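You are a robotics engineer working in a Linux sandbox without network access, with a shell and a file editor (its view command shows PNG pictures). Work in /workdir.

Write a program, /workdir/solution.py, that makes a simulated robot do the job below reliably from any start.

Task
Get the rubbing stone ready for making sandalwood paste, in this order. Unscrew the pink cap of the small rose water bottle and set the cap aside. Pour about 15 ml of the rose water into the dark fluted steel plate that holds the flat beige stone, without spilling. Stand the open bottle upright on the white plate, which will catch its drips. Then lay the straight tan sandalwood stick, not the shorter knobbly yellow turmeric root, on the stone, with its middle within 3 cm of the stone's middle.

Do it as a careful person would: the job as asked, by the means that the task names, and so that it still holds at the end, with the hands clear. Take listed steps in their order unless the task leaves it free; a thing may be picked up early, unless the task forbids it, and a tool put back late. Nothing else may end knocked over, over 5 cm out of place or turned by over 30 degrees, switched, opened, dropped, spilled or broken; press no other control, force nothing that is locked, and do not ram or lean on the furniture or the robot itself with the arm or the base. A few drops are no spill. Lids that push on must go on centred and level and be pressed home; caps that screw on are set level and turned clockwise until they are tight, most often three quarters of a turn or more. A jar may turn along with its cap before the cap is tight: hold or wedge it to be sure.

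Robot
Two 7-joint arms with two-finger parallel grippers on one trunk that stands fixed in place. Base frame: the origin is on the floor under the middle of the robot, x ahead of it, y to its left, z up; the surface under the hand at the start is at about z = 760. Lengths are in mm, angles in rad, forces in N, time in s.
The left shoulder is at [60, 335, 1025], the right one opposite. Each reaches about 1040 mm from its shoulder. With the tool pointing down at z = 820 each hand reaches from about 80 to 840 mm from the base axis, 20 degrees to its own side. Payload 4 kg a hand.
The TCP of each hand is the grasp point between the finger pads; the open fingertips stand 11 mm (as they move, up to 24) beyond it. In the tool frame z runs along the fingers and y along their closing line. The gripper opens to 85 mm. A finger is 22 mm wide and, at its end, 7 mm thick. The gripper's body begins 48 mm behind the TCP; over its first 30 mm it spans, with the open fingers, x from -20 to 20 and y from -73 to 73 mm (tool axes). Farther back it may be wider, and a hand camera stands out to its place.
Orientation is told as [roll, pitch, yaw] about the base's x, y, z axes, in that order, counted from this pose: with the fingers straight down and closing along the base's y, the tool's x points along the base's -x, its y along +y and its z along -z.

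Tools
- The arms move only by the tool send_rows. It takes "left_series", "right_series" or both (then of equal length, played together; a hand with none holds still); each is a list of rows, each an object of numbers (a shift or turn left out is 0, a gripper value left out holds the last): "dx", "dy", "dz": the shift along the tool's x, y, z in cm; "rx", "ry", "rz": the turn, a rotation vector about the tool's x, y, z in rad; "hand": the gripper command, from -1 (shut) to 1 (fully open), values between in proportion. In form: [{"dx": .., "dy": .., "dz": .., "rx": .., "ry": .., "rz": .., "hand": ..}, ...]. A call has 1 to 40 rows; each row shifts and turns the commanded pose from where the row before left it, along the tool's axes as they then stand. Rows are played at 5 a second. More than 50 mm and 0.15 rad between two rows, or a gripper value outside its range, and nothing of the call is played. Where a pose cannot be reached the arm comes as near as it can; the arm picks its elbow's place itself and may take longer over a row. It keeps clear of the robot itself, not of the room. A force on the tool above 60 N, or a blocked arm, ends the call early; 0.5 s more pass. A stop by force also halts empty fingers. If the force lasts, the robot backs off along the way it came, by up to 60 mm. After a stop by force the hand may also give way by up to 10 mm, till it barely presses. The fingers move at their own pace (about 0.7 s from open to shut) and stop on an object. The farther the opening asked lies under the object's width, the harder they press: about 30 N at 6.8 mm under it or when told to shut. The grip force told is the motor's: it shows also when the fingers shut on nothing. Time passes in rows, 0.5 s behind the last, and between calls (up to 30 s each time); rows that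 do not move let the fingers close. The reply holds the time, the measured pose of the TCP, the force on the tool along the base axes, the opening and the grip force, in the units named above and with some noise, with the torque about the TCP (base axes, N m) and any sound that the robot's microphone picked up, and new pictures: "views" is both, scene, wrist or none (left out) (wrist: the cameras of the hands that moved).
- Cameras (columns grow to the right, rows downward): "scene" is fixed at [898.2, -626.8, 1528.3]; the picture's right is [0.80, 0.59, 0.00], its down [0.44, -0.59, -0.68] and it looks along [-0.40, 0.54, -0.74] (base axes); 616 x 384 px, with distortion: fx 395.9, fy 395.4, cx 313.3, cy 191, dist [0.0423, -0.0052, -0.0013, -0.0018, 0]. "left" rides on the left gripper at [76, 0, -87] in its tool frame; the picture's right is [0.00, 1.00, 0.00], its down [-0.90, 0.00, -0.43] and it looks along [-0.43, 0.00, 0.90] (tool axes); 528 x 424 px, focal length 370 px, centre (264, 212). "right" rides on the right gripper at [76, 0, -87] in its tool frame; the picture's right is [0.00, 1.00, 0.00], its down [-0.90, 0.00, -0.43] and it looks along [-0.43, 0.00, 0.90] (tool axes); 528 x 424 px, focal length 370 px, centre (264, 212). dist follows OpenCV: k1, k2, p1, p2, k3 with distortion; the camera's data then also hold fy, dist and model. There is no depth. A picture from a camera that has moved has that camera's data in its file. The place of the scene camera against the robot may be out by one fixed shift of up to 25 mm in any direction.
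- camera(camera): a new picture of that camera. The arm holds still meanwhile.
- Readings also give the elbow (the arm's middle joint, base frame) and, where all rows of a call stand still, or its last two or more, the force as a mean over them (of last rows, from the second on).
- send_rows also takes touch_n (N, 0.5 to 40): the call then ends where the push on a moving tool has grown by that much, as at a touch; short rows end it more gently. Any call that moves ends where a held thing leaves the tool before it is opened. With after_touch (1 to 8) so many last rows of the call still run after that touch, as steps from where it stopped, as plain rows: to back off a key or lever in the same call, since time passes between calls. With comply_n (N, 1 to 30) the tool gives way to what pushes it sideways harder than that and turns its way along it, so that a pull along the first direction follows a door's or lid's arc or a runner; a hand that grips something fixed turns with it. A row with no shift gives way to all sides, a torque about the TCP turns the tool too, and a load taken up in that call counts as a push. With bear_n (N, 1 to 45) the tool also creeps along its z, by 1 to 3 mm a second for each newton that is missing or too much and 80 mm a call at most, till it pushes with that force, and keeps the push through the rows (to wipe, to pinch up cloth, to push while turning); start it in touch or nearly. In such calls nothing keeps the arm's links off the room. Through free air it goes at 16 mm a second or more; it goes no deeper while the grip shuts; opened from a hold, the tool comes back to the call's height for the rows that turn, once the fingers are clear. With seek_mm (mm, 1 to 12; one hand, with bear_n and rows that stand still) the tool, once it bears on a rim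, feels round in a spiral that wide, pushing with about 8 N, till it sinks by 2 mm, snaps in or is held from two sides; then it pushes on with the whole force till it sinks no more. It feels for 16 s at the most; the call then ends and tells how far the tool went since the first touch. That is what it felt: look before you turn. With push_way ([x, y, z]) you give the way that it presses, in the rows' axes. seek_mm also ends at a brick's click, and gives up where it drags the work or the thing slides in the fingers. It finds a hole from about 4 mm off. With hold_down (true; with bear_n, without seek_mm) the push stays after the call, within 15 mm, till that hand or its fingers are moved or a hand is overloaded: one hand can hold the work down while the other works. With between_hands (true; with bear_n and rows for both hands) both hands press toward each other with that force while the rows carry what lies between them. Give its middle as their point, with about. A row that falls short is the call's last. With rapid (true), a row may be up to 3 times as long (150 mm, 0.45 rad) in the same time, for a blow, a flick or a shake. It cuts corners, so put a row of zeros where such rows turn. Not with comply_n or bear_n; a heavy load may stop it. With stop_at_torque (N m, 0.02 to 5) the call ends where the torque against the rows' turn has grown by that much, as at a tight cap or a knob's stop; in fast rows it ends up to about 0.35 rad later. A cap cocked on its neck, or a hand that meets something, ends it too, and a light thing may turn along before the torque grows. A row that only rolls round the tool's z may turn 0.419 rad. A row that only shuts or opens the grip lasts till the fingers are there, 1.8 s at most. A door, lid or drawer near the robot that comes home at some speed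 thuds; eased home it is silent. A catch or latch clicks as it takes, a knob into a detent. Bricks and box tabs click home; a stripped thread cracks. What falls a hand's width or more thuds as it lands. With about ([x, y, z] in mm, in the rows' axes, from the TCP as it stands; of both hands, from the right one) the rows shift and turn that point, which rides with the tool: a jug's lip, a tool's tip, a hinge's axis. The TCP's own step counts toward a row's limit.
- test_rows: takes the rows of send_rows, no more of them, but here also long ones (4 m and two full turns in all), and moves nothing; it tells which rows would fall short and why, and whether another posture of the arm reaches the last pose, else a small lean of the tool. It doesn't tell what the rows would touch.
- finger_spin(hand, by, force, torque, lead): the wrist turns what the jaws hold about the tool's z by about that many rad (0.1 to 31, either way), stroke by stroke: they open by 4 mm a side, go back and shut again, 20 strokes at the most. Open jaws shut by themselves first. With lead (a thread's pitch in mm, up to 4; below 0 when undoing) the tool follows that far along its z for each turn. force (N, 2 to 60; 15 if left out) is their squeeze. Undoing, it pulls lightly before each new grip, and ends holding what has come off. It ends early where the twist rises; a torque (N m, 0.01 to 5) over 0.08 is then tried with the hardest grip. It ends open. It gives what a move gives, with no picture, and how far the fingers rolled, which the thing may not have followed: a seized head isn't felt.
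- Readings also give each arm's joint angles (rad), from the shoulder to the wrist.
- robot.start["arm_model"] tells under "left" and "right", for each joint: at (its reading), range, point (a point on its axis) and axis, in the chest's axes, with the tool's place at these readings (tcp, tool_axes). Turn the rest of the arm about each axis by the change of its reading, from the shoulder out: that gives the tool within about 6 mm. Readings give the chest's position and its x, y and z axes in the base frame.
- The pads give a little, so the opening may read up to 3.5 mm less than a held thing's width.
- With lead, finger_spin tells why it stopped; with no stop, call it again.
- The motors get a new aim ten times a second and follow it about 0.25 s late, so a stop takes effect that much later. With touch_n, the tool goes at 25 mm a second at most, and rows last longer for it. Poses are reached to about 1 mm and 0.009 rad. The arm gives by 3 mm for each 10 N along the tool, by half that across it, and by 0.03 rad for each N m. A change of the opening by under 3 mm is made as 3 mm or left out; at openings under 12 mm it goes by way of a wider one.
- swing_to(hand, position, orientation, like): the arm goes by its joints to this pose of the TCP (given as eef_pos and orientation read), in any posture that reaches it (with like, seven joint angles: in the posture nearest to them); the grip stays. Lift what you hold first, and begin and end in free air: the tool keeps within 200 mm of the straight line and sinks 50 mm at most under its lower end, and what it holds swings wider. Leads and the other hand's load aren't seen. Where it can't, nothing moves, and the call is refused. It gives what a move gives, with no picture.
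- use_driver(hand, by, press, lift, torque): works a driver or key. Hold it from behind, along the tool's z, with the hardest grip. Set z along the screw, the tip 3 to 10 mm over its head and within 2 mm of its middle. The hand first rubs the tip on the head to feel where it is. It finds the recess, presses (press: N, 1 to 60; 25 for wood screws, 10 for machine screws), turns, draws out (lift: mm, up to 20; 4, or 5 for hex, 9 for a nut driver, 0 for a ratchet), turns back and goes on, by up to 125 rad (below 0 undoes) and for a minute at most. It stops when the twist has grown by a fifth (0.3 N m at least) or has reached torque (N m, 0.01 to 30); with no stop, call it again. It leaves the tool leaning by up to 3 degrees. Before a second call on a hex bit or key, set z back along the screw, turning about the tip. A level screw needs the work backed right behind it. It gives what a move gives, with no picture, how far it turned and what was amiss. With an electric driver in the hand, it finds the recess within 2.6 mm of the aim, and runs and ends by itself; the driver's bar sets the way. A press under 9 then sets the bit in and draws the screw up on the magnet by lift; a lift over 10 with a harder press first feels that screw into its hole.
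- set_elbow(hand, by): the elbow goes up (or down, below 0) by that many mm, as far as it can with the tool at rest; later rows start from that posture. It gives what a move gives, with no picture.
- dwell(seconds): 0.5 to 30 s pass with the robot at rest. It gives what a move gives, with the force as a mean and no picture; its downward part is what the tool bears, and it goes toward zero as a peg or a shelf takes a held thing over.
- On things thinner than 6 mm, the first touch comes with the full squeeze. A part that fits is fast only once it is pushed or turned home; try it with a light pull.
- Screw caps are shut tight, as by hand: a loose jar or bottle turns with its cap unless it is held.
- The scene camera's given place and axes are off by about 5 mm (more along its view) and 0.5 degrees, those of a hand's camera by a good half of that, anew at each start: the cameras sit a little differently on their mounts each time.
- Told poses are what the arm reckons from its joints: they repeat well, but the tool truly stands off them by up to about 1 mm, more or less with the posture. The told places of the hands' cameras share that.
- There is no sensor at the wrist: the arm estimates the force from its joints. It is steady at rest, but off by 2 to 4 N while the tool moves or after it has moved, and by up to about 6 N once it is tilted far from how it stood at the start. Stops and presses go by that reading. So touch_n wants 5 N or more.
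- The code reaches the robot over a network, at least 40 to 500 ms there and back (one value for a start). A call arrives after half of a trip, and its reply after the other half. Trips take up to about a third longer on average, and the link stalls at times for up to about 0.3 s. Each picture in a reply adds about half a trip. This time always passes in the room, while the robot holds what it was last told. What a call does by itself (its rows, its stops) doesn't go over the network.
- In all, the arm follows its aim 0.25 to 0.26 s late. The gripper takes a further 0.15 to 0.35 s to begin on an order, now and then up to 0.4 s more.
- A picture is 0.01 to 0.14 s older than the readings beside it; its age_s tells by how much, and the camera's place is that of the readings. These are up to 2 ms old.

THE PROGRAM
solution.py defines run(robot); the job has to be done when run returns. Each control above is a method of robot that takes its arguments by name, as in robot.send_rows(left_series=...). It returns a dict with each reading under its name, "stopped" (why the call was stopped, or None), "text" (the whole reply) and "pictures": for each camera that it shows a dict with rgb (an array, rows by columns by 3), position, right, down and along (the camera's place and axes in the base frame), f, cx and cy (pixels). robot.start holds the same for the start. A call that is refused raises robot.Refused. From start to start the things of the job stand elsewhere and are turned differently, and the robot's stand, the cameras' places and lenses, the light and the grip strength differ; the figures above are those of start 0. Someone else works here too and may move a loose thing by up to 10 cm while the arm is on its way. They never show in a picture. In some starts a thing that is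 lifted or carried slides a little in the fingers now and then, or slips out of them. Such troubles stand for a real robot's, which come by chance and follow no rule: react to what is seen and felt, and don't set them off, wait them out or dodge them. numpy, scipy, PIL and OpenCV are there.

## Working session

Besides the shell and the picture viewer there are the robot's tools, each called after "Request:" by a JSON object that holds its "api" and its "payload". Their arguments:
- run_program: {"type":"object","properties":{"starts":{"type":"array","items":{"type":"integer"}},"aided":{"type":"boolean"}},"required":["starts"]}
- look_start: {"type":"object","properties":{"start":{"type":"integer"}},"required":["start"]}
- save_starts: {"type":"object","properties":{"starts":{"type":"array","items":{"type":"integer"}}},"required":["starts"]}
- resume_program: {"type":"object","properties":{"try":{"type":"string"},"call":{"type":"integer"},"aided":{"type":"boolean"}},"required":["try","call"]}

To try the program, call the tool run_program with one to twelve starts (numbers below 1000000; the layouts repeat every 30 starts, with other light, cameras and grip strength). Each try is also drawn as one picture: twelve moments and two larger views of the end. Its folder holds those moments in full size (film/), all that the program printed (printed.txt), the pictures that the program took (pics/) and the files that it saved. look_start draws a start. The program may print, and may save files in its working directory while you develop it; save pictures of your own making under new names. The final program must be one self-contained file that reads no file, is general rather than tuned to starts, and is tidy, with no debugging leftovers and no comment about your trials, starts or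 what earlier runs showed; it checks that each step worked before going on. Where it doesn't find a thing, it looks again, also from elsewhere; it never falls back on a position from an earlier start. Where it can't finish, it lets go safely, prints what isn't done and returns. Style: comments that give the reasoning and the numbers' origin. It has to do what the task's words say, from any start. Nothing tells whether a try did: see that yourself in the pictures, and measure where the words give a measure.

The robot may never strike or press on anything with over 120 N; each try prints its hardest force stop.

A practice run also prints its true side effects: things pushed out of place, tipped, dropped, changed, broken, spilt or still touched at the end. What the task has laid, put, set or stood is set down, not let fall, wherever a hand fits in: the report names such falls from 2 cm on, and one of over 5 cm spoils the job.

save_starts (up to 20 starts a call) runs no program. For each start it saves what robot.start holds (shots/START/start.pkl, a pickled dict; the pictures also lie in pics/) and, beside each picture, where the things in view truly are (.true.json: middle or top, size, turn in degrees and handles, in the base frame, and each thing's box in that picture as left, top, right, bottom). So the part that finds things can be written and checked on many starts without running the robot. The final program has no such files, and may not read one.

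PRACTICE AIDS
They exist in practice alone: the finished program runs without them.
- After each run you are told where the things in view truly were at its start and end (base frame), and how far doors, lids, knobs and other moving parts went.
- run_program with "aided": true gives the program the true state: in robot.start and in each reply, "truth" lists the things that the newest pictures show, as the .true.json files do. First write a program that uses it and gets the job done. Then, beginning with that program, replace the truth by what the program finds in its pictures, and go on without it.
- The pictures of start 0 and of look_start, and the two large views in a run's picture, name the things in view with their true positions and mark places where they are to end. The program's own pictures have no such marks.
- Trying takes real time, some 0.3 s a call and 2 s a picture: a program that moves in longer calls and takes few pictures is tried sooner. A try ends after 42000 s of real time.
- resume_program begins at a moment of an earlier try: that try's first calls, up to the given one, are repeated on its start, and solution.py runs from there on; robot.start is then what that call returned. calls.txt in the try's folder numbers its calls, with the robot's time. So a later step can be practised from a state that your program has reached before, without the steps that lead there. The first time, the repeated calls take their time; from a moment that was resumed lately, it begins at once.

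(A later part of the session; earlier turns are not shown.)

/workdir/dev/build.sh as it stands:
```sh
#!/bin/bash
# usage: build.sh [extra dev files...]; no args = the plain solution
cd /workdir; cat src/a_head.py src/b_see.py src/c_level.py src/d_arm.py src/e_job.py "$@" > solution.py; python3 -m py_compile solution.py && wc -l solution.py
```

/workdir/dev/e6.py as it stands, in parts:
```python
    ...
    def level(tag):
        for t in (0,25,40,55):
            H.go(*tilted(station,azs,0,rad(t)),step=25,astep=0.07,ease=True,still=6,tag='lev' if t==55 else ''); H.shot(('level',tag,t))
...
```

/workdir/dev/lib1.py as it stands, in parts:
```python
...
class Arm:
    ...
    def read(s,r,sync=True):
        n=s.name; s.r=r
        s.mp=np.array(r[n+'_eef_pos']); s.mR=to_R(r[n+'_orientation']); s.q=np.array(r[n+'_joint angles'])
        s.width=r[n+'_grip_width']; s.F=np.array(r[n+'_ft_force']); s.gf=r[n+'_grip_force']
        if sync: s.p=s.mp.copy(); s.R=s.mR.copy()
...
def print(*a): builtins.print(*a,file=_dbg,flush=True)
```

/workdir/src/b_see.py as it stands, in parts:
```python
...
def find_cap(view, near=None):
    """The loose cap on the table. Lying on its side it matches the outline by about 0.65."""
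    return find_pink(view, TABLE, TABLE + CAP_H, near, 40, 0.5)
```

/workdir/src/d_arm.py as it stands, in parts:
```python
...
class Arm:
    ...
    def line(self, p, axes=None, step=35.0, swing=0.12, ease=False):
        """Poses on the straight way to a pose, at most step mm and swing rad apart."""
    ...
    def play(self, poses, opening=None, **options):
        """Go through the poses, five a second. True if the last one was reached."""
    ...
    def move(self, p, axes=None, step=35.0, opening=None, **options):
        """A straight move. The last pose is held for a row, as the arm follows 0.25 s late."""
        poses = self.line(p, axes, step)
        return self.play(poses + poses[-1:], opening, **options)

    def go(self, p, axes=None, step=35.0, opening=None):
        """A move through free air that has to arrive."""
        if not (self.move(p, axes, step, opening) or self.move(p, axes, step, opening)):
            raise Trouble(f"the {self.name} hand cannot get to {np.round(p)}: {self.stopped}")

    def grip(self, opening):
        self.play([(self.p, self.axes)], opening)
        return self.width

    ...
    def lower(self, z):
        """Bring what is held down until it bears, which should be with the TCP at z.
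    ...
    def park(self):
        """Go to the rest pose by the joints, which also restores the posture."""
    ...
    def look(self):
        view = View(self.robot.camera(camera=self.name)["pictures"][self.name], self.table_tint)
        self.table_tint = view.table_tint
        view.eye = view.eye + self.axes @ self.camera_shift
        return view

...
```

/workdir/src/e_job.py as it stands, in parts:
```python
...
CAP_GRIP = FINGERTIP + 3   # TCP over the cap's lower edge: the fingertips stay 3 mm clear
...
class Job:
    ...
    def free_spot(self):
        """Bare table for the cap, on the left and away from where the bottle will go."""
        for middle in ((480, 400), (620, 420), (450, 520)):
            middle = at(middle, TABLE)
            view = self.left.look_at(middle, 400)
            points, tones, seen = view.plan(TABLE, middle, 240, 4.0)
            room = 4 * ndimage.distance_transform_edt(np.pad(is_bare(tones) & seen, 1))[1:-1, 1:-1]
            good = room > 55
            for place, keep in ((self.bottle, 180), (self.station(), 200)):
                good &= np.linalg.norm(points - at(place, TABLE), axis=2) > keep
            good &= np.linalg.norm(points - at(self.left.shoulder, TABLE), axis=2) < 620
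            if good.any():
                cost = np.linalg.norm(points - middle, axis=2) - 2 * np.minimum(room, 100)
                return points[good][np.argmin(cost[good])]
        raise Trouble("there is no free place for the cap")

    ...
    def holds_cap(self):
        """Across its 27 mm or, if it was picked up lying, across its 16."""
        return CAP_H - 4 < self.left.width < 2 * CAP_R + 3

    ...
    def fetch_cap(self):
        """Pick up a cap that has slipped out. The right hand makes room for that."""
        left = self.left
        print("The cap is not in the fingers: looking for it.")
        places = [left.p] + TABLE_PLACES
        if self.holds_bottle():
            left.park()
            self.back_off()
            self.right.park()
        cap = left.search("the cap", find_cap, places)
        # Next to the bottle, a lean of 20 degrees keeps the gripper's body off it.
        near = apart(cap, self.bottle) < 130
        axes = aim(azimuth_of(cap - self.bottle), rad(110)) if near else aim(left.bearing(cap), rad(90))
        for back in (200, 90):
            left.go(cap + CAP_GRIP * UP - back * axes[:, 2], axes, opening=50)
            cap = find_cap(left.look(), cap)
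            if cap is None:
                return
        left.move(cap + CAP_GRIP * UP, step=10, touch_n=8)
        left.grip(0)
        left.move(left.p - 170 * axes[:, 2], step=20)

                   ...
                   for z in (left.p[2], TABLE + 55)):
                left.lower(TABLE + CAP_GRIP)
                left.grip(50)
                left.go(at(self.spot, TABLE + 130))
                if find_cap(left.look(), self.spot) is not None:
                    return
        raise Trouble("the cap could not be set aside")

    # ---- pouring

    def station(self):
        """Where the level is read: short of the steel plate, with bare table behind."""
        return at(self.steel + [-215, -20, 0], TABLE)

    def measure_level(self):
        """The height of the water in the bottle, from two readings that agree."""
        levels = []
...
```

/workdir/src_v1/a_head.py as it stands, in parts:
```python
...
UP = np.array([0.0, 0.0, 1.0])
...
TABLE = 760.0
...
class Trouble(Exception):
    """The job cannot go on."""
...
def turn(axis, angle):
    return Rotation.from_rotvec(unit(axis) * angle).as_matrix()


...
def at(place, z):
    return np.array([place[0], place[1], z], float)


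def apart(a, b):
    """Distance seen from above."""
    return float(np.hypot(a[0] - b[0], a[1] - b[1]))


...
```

Request:
{"api": "run_program", "payload": {"starts": [1,19,11,18], "aided": true}}

```text
start 1: the program ran to its end; ended at 261 s after 121 calls; force stops 0; side effects: none; picture: runs/020_start1/film.png
truly, at the start (base frame, mm): rose water bottle middle [605.0, 175.0, 821.0], turned 4.0 degrees; fluted steel plate middle [775.0, 149.0, 771.0], turned -90.0 degrees; side plate middle [487.0, -248.0, 770.0], turned 71.0 degrees; sandalwood stick middle [676.0, 15.0, 768.0], turned 0.0 degrees; rubbing stone top [768.0, 141.0, 775.0], turned -90.0 degrees; lid middle [605.0, 175.0, 878.0], turned 4.0 degrees; almond middle [695.0, 364.0, 764.0], turned -50.0 degrees; almond middle [730.0, 428.0, 768.0], turned 105.0 degrees; almond middle [745.0, 411.0, 768.0], turned -70.0 degrees; wide steel bowl middle [745.0, 425.0, 776.0], turned -90.0 degrees; part-rubbed almond middle [760.0, 400.0, 768.0], turned -91.0 degrees; almond middle [748.0, 441.0, 768.0], turned 80.0 degrees; small steel bowl middle [745.0, -105.0, 775.0], turned -90.0 degrees
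truly, at the end (base frame, mm): rose water bottle middle [487.0, -253.0, 828.0], turned -8.0 degrees; fluted steel plate middle [775.0, 149.0, 771.0], turned -90.0 degrees; side plate middle [487.0, -248.0, 770.0], turned 71.0 degrees; sandalwood stick middle [780.0, 144.0, 783.0], turned -15.0 degrees; rubbing stone top [768.0, 141.0, 775.0], turned -90.0 degrees; almond middle [730.0, 428.0, 768.0], turned 105.0 degrees; lid middle [484.0, 399.0, 768.0], turned -152.0 degrees; wide steel bowl middle [745.0, 425.0, 776.0], turned -90.0 degrees; almond middle [748.0, 441.0, 768.0], turned 80.0 degrees; nutmeg middle [770.0, 570.0, 769.0], turned -70.0 degrees; almond middle [695.0, 364.0, 764.0], turned -50.0 degrees; almond middle [765.0, 424.0, 768.0], turned -85.0 degrees; hand mirror middle [740.0, 750.0, 766.0], turned -82.0 degrees; turmeric root middle [865.0, 450.0, 767.0], turned -25.0 degrees
truly, parts that move: dial turns from 0 (shut) to 355 (open) degrees: 0 at the start, 0 to 0 on the way, 0 at the end
Tilted to 87.1 degrees: the level went from 54.5 to 41.4 mm.
Poured 16.4 ml.
The stick lies 5 mm from the stone's middle.
Done.

start 19: the program ran to its end; ended at 273 s after 121 calls; force stops 0; side effects: none; picture: runs/020_start19/film.png
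truly, at the start (base frame, mm): rose water bottle middle [495.0, 192.0, 821.0], turned 20.0 degrees; fluted steel plate middle [775.0, 149.0, 771.0], turned -90.0 degrees; side plate middle [551.0, -67.0, 770.0], turned -93.0 degrees; sandalwood stick middle [930.0, -20.0, 768.0], turned 0.0 degrees; rubbing stone top [768.0, 141.0, 775.0], turned -90.0 degrees; lid middle [495.0, 192.0, 878.0], turned 20.0 degrees; almond middle [695.0, 364.0, 764.0], turned -50.0 degrees; small steel bowl middle [745.0, -105.0, 775.0], turned -90.0 degrees; face-pack spatula middle [745.0, -186.0, 764.0], turned 7.0 degrees; rubbing stone middle [775.0, 142.0, 769.0], turned -90.0 degrees; almond middle [745.0, 411.0, 768.0], turned -70.0 degrees; wide steel bowl middle [745.0, 425.0, 776.0], turned -90.0 degrees; part-rubbed almond middle [760.0, 400.0, 768.0], turned -91.0 degrees; almond middle [748.0, 441.0, 768.0], turned 80.0 degrees; almond middle [765.0, 424.0, 768.0], turned -85.0 degrees; almond middle [700.0, 511.0, 764.0], turned 30.0 degrees
truly, at the end (base frame, mm): rose water bottle middle [550.0, -67.0, 828.0], turned 4.0 degrees; fluted steel plate middle [775.0, 149.0, 771.0], turned -90.0 degrees; side plate middle [551.0, -67.0, 770.0], turned -93.0 degrees; sandalwood stick middle [775.0, 144.0, 783.0], turned -14.0 degrees; rubbing stone top [768.0, 141.0, 775.0], turned -90.0 degrees; almond middle [700.0, 511.0, 764.0], turned 30.0 degrees; lid middle [480.0, 400.0, 768.0], turned -131.0 degrees; wide steel bowl middle [745.0, 425.0, 776.0], turned -90.0 degrees; almond middle [748.0, 441.0, 768.0], turned 80.0 degrees; nutmeg middle [770.0, 570.0, 769.0], turned -70.0 degrees; almond middle [695.0, 364.0, 764.0], turned -50.0 degrees; hand mirror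 middle [740.0, 750.0, 766.0], turned -82.0 degrees; turmeric root middle [865.0, 450.0, 767.0], turned -25.0 degrees
truly, parts that move: dial turns from 0 (shut) to 355 (open) degrees: 0 at the start, 0 to 0 on the way, 0 at the end
Tilted to 88.4 degrees: the level went from 49.1 to 36.8 mm.
Poured 15.5 ml.
The stick lies 1 mm from the stone's middle.
Done.

start 11: the program ran to its end; ended at 314 s after 149 calls; force stops 0; side effects: none; picture: runs/020_start11/film.png
truly, at the start (base frame, mm): rose water bottle middle [520.0, 72.0, 821.0], turned -70.0 degrees; fluted steel plate middle [776.0, 249.0, 771.0], turned -90.0 degrees; side plate middle [496.0, -107.0, 770.0], turned 98.0 degrees; sandalwood stick middle [798.0, 88.0, 768.0], turned 0.0 degrees; rubbing stone top [768.0, 241.0, 775.0], turned -90.0 degrees; lid middle [520.0, 72.0, 878.0], turned -70.0 degrees; face-pack spatula middle [745.0, -86.0, 764.0], turned 7.0 degrees; teaspoon middle [755.0, -135.0, 767.0], turned -4.0 degrees; lid middle [800.0, -220.0, 800.0], turned -90.0 degrees; small steel bowl middle [745.0, -5.0, 775.0], turned -90.0 degrees; little glass jar middle [800.0, -220.0, 781.0], turned -90.0 degrees; sponge middle [760.0, -380.0, 776.0]; almond middle [695.0, 464.0, 764.0], turned -50.0 degrees; rubbing stone middle [775.0, 242.0, 769.0], turned -90.0 degrees
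truly, at the end (base frame, mm): rose water bottle middle [499.0, -106.0, 828.0], turned -66.0 degrees; fluted steel plate middle [776.0, 249.0, 771.0], turned -90.0 degrees; side plate middle [496.0, -107.0, 770.0], turned 98.0 degrees; sandalwood stick middle [777.0, 243.0, 783.0], turned -8.0 degrees; rubbing stone top [768.0, 241.0, 775.0], turned -90.0 degrees; almond middle [695.0, 464.0, 764.0], turned -50.0 degrees; almond middle [730.0, 528.0, 768.0], turned 105.0 degrees; wide steel bowl middle [745.0, 525.0, 776.0], turned -90.0 degrees; almond middle [700.0, 611.0, 764.0], turned 30.0 degrees; almond middle [748.0, 541.0, 768.0], turned 80.0 degrees; lid middle [480.0, 412.0, 768.0], turned -140.0 degrees; nutmeg middle [770.0, 670.0, 769.0], turned -70.0 degrees; turmeric root middle [865.0, 550.0, 767.0], turned -25.0 degrees; rubbing stone middle [776.0, 242.0, 769.0], turned -90.0 degrees; hand mirror middle [740.0, 850.0, 766.0], turned -82.0 degrees
truly, parts that move: dial turns from 0 (shut) to 355 (open) degrees: 0 at the start, 0 to 0 on the way, 0 at the end
The cap is not in the fingers: looking for it.
Tilted to 86.3 degrees: the level went from 57.7 to 43.9 mm.
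Poured 17.3 ml.
The stick lies 2 mm from the stone's middle.
Done.

start 18: the program ran to its end; ended at 263 s after 121 calls; force stops 0; side effects: none; picture: runs/020_start18/film.png
truly, at the start (base frame, mm): rose water bottle middle [438.0, 197.0, 821.0], turned -31.0 degrees; fluted steel plate middle [775.0, 199.0, 771.0], turned -90.0 degrees; side plate middle [545.0, -202.0, 770.0], turned -76.0 degrees; sandalwood stick middle [925.0, 80.0, 768.0], turned 0.0 degrees; rubbing stone top [768.0, 191.0, 775.0], turned -90.0 degrees; lid middle [438.0, 197.0, 878.0], turned -31.0 degrees; almond middle [695.0, 414.0, 764.0], turned -50.0 degrees; almond middle [730.0, 478.0, 768.0], turned 105.0 degrees; almond middle [745.0, 461.0, 768.0], turned -70.0 degrees; wide steel bowl middle [745.0, 475.0, 776.0], turned -90.0 degrees; part-rubbed almond middle [760.0, 450.0, 768.0], turned -91.0 degrees; almond middle [765.0, 474.0, 768.0], turned -85.0 degrees; rubbing stone middle [775.0, 192.0, 769.0], turned -90.0 degrees; almond middle [700.0, 561.0, 764.0], turned 30.0 degrees; small steel bowl middle [745.0, -55.0, 775.0], turned -90.0 degrees; face-pack spatula middle [745.0, -136.0, 764.0], turned 7.0 degrees
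truly, at the end (base frame, mm): rose water bottle middle [542.0, -204.0, 828.0], turned -55.0 degrees; fluted steel plate middle [775.0, 199.0, 771.0], turned -90.0 degrees; side plate middle [545.0, -202.0, 770.0], turned -76.0 degrees; sandalwood stick middle [777.0, 195.0, 783.0], turned -11.0 degrees; rubbing stone top [768.0, 191.0, 775.0], turned -90.0 degrees; almond middle [700.0, 561.0, 764.0], turned 30.0 degrees; almond middle [730.0, 478.0, 768.0], turned 105.0 degrees; wide steel bowl middle [745.0, 475.0, 776.0], turned -90.0 degrees; almond middle [695.0, 414.0, 764.0], turned -50.0 degrees; lid middle [480.0, 399.0, 768.0], turned 179.0 degrees; almond middle [765.0, 474.0, 768.0], turned -85.0 degrees; nutmeg middle [770.0, 620.0, 769.0], turned -70.0 degrees; turmeric root middle [865.0, 500.0, 767.0], turned -25.0 degrees; hand mirror middle [740.0, 800.0, 766.0], turned -82.0 degrees
truly, parts that move: dial turns from 0 (shut) to 355 (open) degrees: 0 at the start, 0 to 0 on the way, 0 at the end
Tilted to 87.9 degrees: the level went from 51.1 to 39.4 mm.
Poured 14.8 ml.
The stick lies 2 mm from the stone's middle.
Done.
```

```bash
cd /workdir && grep -n 'spin' -A42 runs/020_start11/dbg.txt | cut -c1-250; grep -h 'read_level\|swing' runs/020_start*/dbg.txt | cut -c1-150 | head -70
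```

```text
44:       spin ['fingers rolled: -6.632', 'strokes: 3', 'stopped: it has come off its thread and is still held']
45- 115.8 l unscrew_cap/twist_off ok [522.   71.4 955.4] e [0.  0.2 0.5] w 26.5 F [-0.9, -1.2, 0.4] q [ 1.   0.7  1.   1.4 -0.6  1.4 -3. ] 
46- 116.7 r unscrew_cap ok [520.   67.2 824.6] e [-0.3  0.1  0.4] w 40.7 F [-1.8, -1.1, 0.5] q [ 0.2  1.1 -0.1  2.1  0.9 -1.2  0.1] 
47-       pic 10 right unscrew_cap
48-          fit_ring -> [ 1.4 -4.  88.5 40. ]
49- 120.0 l set_cap_aside ok [522.4  71.3 954.9] e [ 0.4 -0.1 -0.5] w 26.5 F [-0.3, -1.2, 0.7] q [-0.   0.9 -1.1  1.3  0.8  1.4 -1. ] 
50- 123.4 l set_cap_aside/<genexpr> NO [479.5 412.3 956.1] e [-0.5  0.3  1.2] w 0.0 F [-0.1, -0.2, 0.3] q [-1.   0.7 -1.3  1.7  0.7  1.3 -0.7] ['heard: thud', 'stopped in row 15 (left hand): the held thing left the tool; the commanded pose is now the
51- 124.7 l set_cap_aside/fetch_cap ok [ 480.1  412.1 1019.9] e [ 0.6 -0.2 -0.1] w 0.0 F [0.2, -0.6, -1.1] q [-1.   0.7 -1.4  1.6  0.7  1.5 -0.6] 
52- 127.1 l swing [ 599.8  519.7 1059.8] q [-0.7  0.6 -0.7  1.1  0.4  1.4 -0.3] 
53- 128.8 r set_cap_aside/fetch_cap/back_off ok [520.1  67.2 824.5] e [ 0.1  0.  -0.1] w 85.3 F [-1.6, -1.7, -0.1] q [ 0.2  1.1 -0.1  2.1  0.9 -1.2  0.1] 
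54- 130.5 r set_cap_aside/fetch_cap/back_off ok [500.2  15.8 839.4] e [ 0.2 -0.2 -0.1] w 85.3 F [-1.7, -1.1, 0.0] q [ 0.1  1.1 -0.1  2.2  1.  -1.3  0.1] 
55- 132.4 r set_cap_aside/fetch_cap/back_off ok [499.6  15.7 990.7] e [-0.6 -0.1  0.7] w 85.3 F [-2.7, -0.5, -1.1] q [ 0.1  0.6 -0.1  2.2  1.1 -1.1 -0.2] 
56- 133.4 r set_cap_aside/fetch_cap ok [ 500.    15.8 1019.7] e [ 0.4  0.1 -0.3] w 85.3 F [0.2, -1.3, -1.7] q [ 0.1  0.5 -0.1  2.2  1.1 -1.1 -0.3] 
57- 137.2 r swing [ 420.2 -400.5 1080. ] q [-0.7  0.4  0.4  1.9  2.1 -1.7 -0.7] 
58- 139.5 l set_cap_aside/fetch_cap ok [ 448.7  412.1 1139. ] e [ 0.4 -0.2  0.2] w 84.8 F [0.6, 0.8, -1.2] q [-1.3 -0.1 -0.8  1.7 -0.3  1.1  0.6] 
59-       pic 11 left set_cap_aside/fetch_cap
60-          find_pink -> [476.7 523.2 760. ]
61- 143.1 l swing [ 600.2  519.3 1059.6] q [-0.7  0.6 -0.7  1.1  0.4  1.4 -0.3] 
62- 144.9 l set_cap_aside/fetch_cap ok [476.3 523.1 985.4] e [-0.4 -0.1  0.4] w 50.0 F [0.1, -1.5, 0.2] q [-0.9  0.5 -0.7  1.5  0.4  1.2 -0.3] 
63-       pic 12 left set_cap_aside/fetch_cap
64-          find_pink -> [476.7 522.1 760. ]
65- 146.9 l set_cap_aside/fetch_cap ok [476.6 522.3 874.8] e [-0.1  0.2 -0.2] w 50.0 F [-0.3, -0.7, -0.8] q [-0.9  0.6 -0.7  1.7  0.5  1.  -0.4] 
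66-       pic 13 left set_cap_aside/fetch_cap
67-          find_pink -> [475.9 522.5 760. ]
68- 151.7 l set_cap_aside/fetch_cap ok [475.7 523.4 784.9] e [-0.2  0.9 -0.1] w 50.0 F [0.5, -0.8, -0.1] q [-0.8  0.8 -0.6  1.8  0.6  0.7 -0.5] 
69- 153.4 l set_cap_aside/fetch_cap ok [475.8 523.4 785.1] e [0.1 0.  0.2] w 26.5 F [0.6, -0.8, 0.0] q [-0.8  0.8 -0.6  1.8  0.6  0.7 -0.5] 
70- 156.1 l set_cap_aside/fetch_cap ok [476.7 522.8 955.5] e [ 0.9 -0.6  0.4] w 26.5 F [0.3, 0.4, 0.4] q [-0.9  0.5 -0.7  1.6  0.4  1.2 -0.3] 
71- 157.2 l set_cap_aside ok [476.1 523.4 955.3] e [-0.6  0.6 -0.2] w 26.5 F [0.7, -0.9, 0.2] q [-0.9  0.6 -0.8  1.6  0.4  1.2 -0.1] 
72- 159.1 l set_cap_aside/<genexpr> ok [479.4 411.9 954.4] e [-0.6 -0.1 -0.9] w 26.5 F [-0.6, -0.8, -1.2] q [-0.7  0.5 -0.8  1.7  0.4  1.1 -0.4] 
73- 161.1 l set_cap_aside/<genexpr> ok [480.2 411.7 815.8] e [ 0.2 -0.3  0.8] w 26.5 F [-0.7, 0.1, 0.8] q [-0.6  0.7 -0.7  1.9  0.6  0.8 -0.5] 
74- 162.7 l set_cap_aside ok [479.9 411.7 799.6] e [-0.3  0.  -0.4] w 26.5 F [-0.6, -0.3, 1.1] q [-0.6  0.7 -0.6  1.9  0.6  0.7 -0.5] 
75- 165.1 l set_cap_aside NO [480.2 411.6 785.2] e [ 0.3 -0.1  6.2] w 26.5 F [1.0, -1.3, 1.9] q [-0.6  0.8 -0.6  1.9  0.6  0.7 -0.6] ["stopped in row 9 (left hand): the force on the tool changed by as much as was asked; the commanded pose now lies on
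76- 166.5 l set_cap_aside ok [480.1 411.6 785.2] e [-0.1  0.   0. ] w 50.0 F [1.0, -1.1, 1.1] q [-0.6  0.8 -0.6  1.9  0.6  0.7 -0.6] 
77- 168.0 l set_cap_aside ok [479.8 411.8 889.9] e [-0.2 -0.2 -0.1] w 50.0 F [0.4, -1.1, -0.7] q [-0.7  0.6 -0.7  1.8  0.5  1.  -0.4] 
78-       pic 14 left set_cap_aside
79-          find_pink -> [480.3 411.3 760. ]
80- 171.3 r with_bottle/grasp_bottle/close_in ok [465.7 -67.6 988.8] e [-1.1  1.3 -0.2] w 85.3 F [0.0, -2.0, 0.2] q [-0.   0.4 -0.   2.3  1.4 -1.  -0.5] 
81-       pic 15 right with_bottle/grasp_bottle/close_in
82-          find_pink -> [524.2  70.5 760. ]
83- 173.1 r with_bottle/grasp_bottle/close_in ok [491.7 -14.4 915.2] e [ 1.  -1.4 -0.8] w 85.3 F [-1.8, -1.1, -0.7] q [ 0.   0.8 -0.1  2.3  1.1 -1.3  0. ] 
84-       pic 16 right with_bottle/grasp_bottle/close_in
85-          find_pink -> [523.9  70.7 760. ]
86- 177.5 r with_bottle/grasp_bottle/close_in ok [503.1  19.6 840.4] e [-0.3 -0.   1.4] w 85.3 F [-0.7, -1.4, 1.0] q [ 0.1  1.1 -0.1  2.2  1.  -1.3  0.1] 
   9.1 l swing [ 600.1  519.4 1060.1] q [-0.7  0.6 -0.7  1.1  0.5  1.4 -0.3] 
  27.7 r swing [ 420.  -400.3 1080.4] q [-0.7  0.4  0.4  1.9  2.1 -1.7 -0.7] 
  34.3 l swing [ 599.6  519.9 1059.7] q [-0.7  0.6 -0.7  1.1  0.4  1.4 -0.3] 
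  41.3 l swing [ 600.2  520.6 1060.1] q [-0.7  0.6 -0.7  1.1  0.4  1.4 -0.3] 
  47.0 l swing [ 599.7  519.9 1060.1] q [-0.7  0.6 -0.7  1.1  0.4  1.4 -0.3] 
          read_level -> 54.61710417247834
          read_level -> 54.40069883446678
          read_level -> 41.705785332351326
          read_level -> 41.18401595227557
 198.3 l swing [ 600.1  520.  1060.2] q [-0.7  0.6 -0.7  1.1  0.5  1.4 -0.3] 
 223.7 r swing [ 419.8 -400.6 1080.3] q [-0.6  0.4  0.4  1.9  2.1 -1.7 -0.7] 
 232.5 l swing [ 600.3  520.4 1060.2] q [-0.7  0.6 -0.7  1.1  0.4  1.4 -0.3] 
 259.9 l swing [ 599.4  520.2 1060.7] q [-0.7  0.6 -0.7  1.1  0.4  1.4 -0.3] 
 260.7 r swing [ 420.2 -399.8 1080.2] q [-0.6  0.4  0.4  1.9  2.1 -1.7 -0.7] 
   9.3 l swing [ 599.9  519.8 1059.6] q [-0.7  0.6 -0.7  1.1  0.4  1.4 -0.3] 
  26.2 r swing [ 420.1 -399.9 1080.1] q [-0.6  0.4  0.4  1.9  2.1 -1.7 -0.7] 
  32.8 l swing [ 600.1  520.4 1060.1] q [-0.7  0.6 -0.7  1.1  0.4  1.4 -0.3] 
  39.8 l swing [ 600.3  521.  1059.6] q [-0.7  0.6 -0.7  1.1  0.4  1.4 -0.3] 
  45.7 l swing [ 600.5  520.1 1059.4] q [-0.7  0.6 -0.7  1.1  0.4  1.4 -0.3] 
 127.1 l swing [ 599.8  519.7 1059.8] q [-0.7  0.6 -0.7  1.1  0.4  1.4 -0.3] 
 137.2 r swing [ 420.2 -400.5 1080. ] q [-0.7  0.4  0.4  1.9  2.1 -1.7 -0.7] 
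 143.1 l swing [ 600.2  519.3 1059.6] q [-0.7  0.6 -0.7  1.1  0.4  1.4 -0.3] 
          read_level -> 57.72134686466042
          read_level -> 57.67824598606056
          read_level -> 44.05551319938782
          read_level -> 43.73171229260985
 250.3 l swing [ 600.4  519.9 1060.1] q [-0.7  0.6 -0.8  1.1  0.5  1.4 -0.3] 
 275.9 r swing [ 420.  -400.5 1080.4] q [-0.7  0.4  0.4  1.9  2.1 -1.7 -0.7] 
 284.7 l swing [ 599.2  520.6 1060.1] q [-0.7  0.6 -0.7  1.1  0.4  1.4 -0.3] 
 313.2 l swing [ 600.3  519.4 1060.1] q [-0.7  0.6 -0.7  1.1  0.4  1.4 -0.3] 
 314.0 r swing [ 420.1 -400.4 1080.3] q [-0.7  0.4  0.4  1.9  2.1 -1.7 -0.7] 
   9.6 l swing [ 600.2  520.2 1059.8] q [-0.7  0.6 -0.7  1.1  0.4  1.4 -0.3] 
  27.1 r swing [ 419.7 -399.9 1080. ] q [-0.7  0.4  0.4  1.9  2.1 -1.7 -0.7] 
  33.7 l swing [ 600.1  520.4 1060.8] q [-0.7  0.6 -0.7  1.1  0.4  1.4 -0.3] 
  40.8 l swing [ 599.7  520.3 1059.7] q [-0.7  0.6 -0.7  1.1  0.4  1.4 -0.3] 
  46.8 l swing [ 600.1  519.8 1059.2] q [-0.7  0.6 -0.7  1.1  0.4  1.4 -0.3] 
          read_level -> 51.21148735561583
          read_level -> 51.02190527516078
          read_level -> 39.486827006686894
          read_level -> 39.24282486495953
 199.6 l swing [ 600.4  519.8 1060.3] q [-0.7  0.6 -0.7  1.1  0.4  1.4 -0.3] 
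 225.6 r swing [ 420.1 -400.7 1079.7] q [-0.7  0.4  0.4  1.9  2.1 -1.7 -0.7] 
 234.2 l swing [ 599.8  520.1 1060.1] q [-0.7  0.6 -0.7  1.1  0.4  1.4 -0.3] 
 262.2 l swing [ 599.5  520.7 1060.6] q [-0.7  0.6 -0.7  1.1  0.4  1.4 -0.3] 
 263.1 r swing [ 420.  -399.8 1079.9] q [-0.7  0.4  0.4  1.9  2.1 -1.7 -0.7] 
   9.8 l swing [ 599.8  520.1 1059.7] q [-0.7  0.6 -0.7  1.1  0.4  1.4 -0.3] 
  27.1 r swing [ 419.9 -399.7 1080.2] q [-0.7  0.4  0.4  1.9  2.1 -1.7 -0.7] 
  34.0 l swing [ 599.8  519.9 1060.6] q [-0.7  0.6 -0.7  1.1  0.4  1.4 -0.3] 
  41.1 l swing [ 600.   520.  1059.8] q [-0.7  0.6 -0.7  1.1  0.4  1.4 -0.3] 
  47.1 l swing [ 600.4  520.4 1060.3] q [-0.7  0.6 -0.7  1.1  0.4  1.4 -0.3] 
          read_level -> 49.11675940426565
          read_level -> 49.126060853622555
          read_level -> 36.89508974758727
          read_level -> 36.67185501317202
 200.9 l swing [ 600.2  520.2 1059.8] q [-0.7  0.6 -0.8  1.1  0.5  1.4 -0.3] 
 225.8 r swing [ 420.3 -400.3 1079.3] q [-0.7  0.4  0.4  1.9  2.1 -1.7 -0.7] 
 235.1 l swing [ 599.5  520.3 1060. ] q [-0.7  0.6 -0.7  1.1  0.4  1.4 -0.3] 
 272.0 l swing [ 600.2  519.9 1060.2] q [-0.7  0.6 -0.7  1.1  0.5  1.4 -0.3] 
 272.9 r swing [ 420.4 -399.5 1079.6] q [-0.7  0.4  0.4  1.9  2.1 -1.7 -0.7] 
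```

View /workdir/runs/020_start11/film.png

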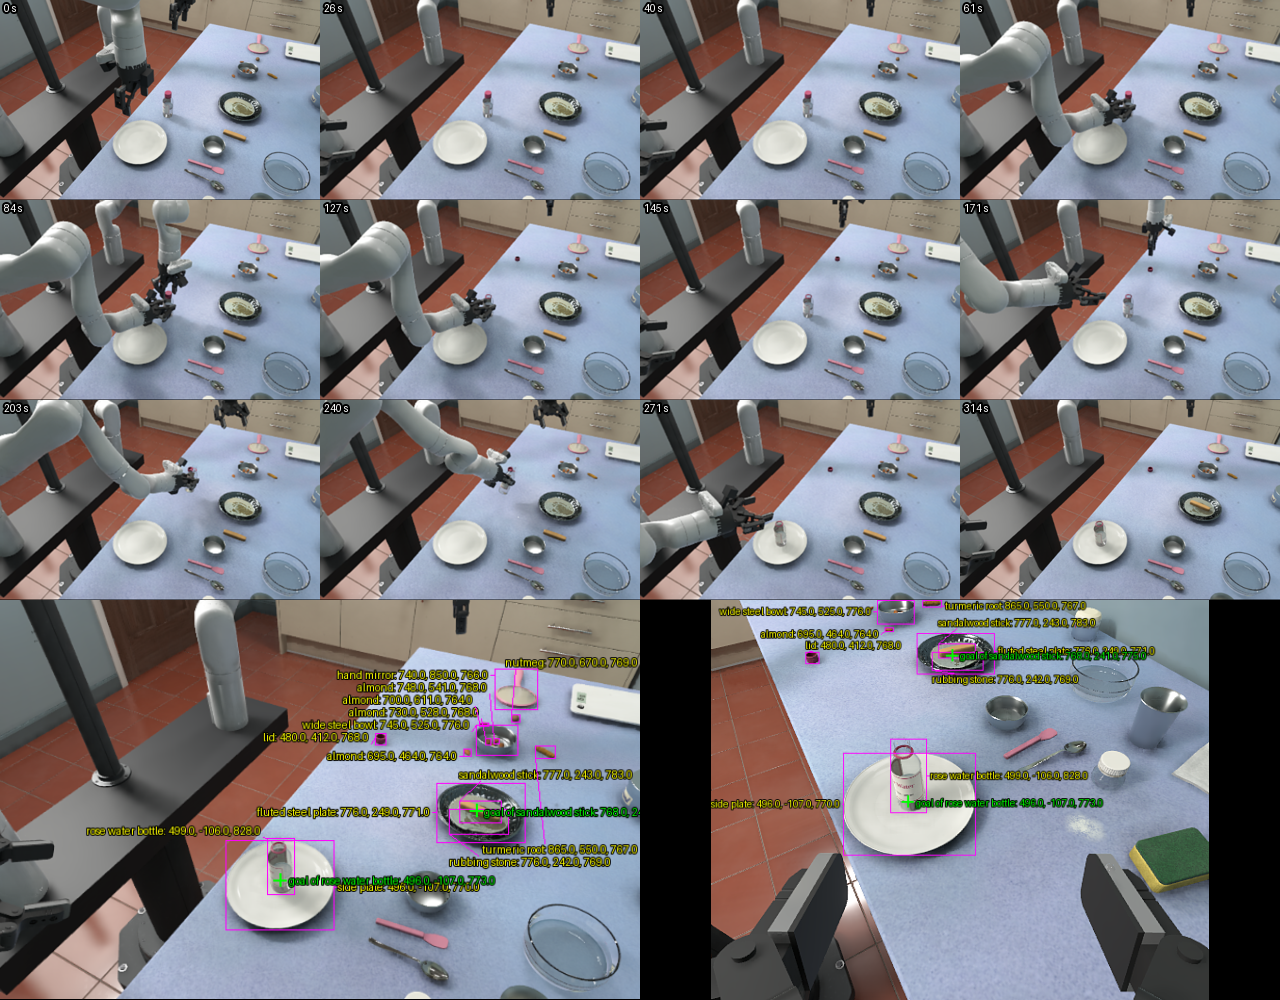

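```bash
cd /workdir && python3 - <<'E'
p='src/e_job.py'; s=open(p).read()
def rep(a,b):
    global s
    assert s.count(a)==1,a
    s=s.replace(a,b)
a=s.index("        left.move(left.p - 170 * axes[:, 2], step=20)"); b=s.index("    # ---- pouring")
s=s[:a]+'''        left.move(self.cap_way(left.p), step=20)

    def cap_way(self, place):
        """The cap is carried low, except where the gripper has to pass over the bottle."""
        return at(place, TABLE + np.interp(apart(place, self.bottle), [115, 190], [195, 62]))

    def set_cap_aside(self):
        left = self.left
        for _ in range(4):
            if not self.holds_cap():
                self.fetch_cap()
            # On the way the wrist turns back from the end of its range, the cap staying level.
            axes = turn(UP, 0.7 * left.roll) @ left.axes
            way = [(self.cap_way(p), a) for p, a in left.line(at(self.spot, left.p[2]), axes, step=15)]
            if self.holds_cap() and left.play(way) and self.holds_cap():
                left.lower(TABLE + CAP_GRIP)
                left.grip(50)
                left.go(at(self.spot, TABLE + 130))
                if find_cap(left.look(), self.spot) is not None:
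                    left.park()
                    return
        raise Trouble("the cap could not be set aside")

'''+s[b:]
rep("for middle in ((480, 400), (620, 420), (450, 520)):","for middle in ((550, 400), (480, 480), (620, 520)):")
rep("for place, keep in ((self.bottle, 180),","for place, keep in ((self.bottle, 190),")
open(p,'w').write(s)
E
dev/build.sh dev/trace.py; wc -l src/*
cat > dev/doses.py <<'E'
import glob,re,numpy as np
for f in sorted(glob.glob('runs/*/printed.txt')):
    t=open(f).read()
    d=re.findall(r'Tilted to ([\d.]+) degrees: (?:the )?level (?:went from )?([\d.]+) (?:->|to) ([\d.]+)',t)
    if d: print(f.split('/')[1],[(float(a),float(b),float(c),round((float(b)-float(c))*1.257,1)) for a,b,c in d])
E
python3 dev/doses.py
```

```text
1216 solution.py
   86 src/a_head.py
  233 src/b_see.py
  103 src/c_level.py
  145 src/d_arm.py
  603 src/e_job.py
 1170 total
013_start0 [(85.0, 51.1, 47.2, 4.9), (86.9, 47.2, 42.2, 6.3), (87.7, 42.2, 38.7, 4.4)]
019_start11 [(85.7, 57.9, 48.7, 11.6), (85.9, 48.7, 46.9, 2.3)]
019_start8 [(88.2, 47.5, 36.9, 13.3), (88.1, 36.9, 36.9, 0.0), (88.4, 36.9, 35.4, 1.9)]
020_start1 [(87.1, 54.5, 41.4, 16.5)]
020_start11 [(86.3, 57.7, 43.9, 17.3)]
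020_start18 [(87.9, 51.1, 39.4, 14.7)]
020_start19 [(88.4, 49.1, 36.8, 15.5)]
```

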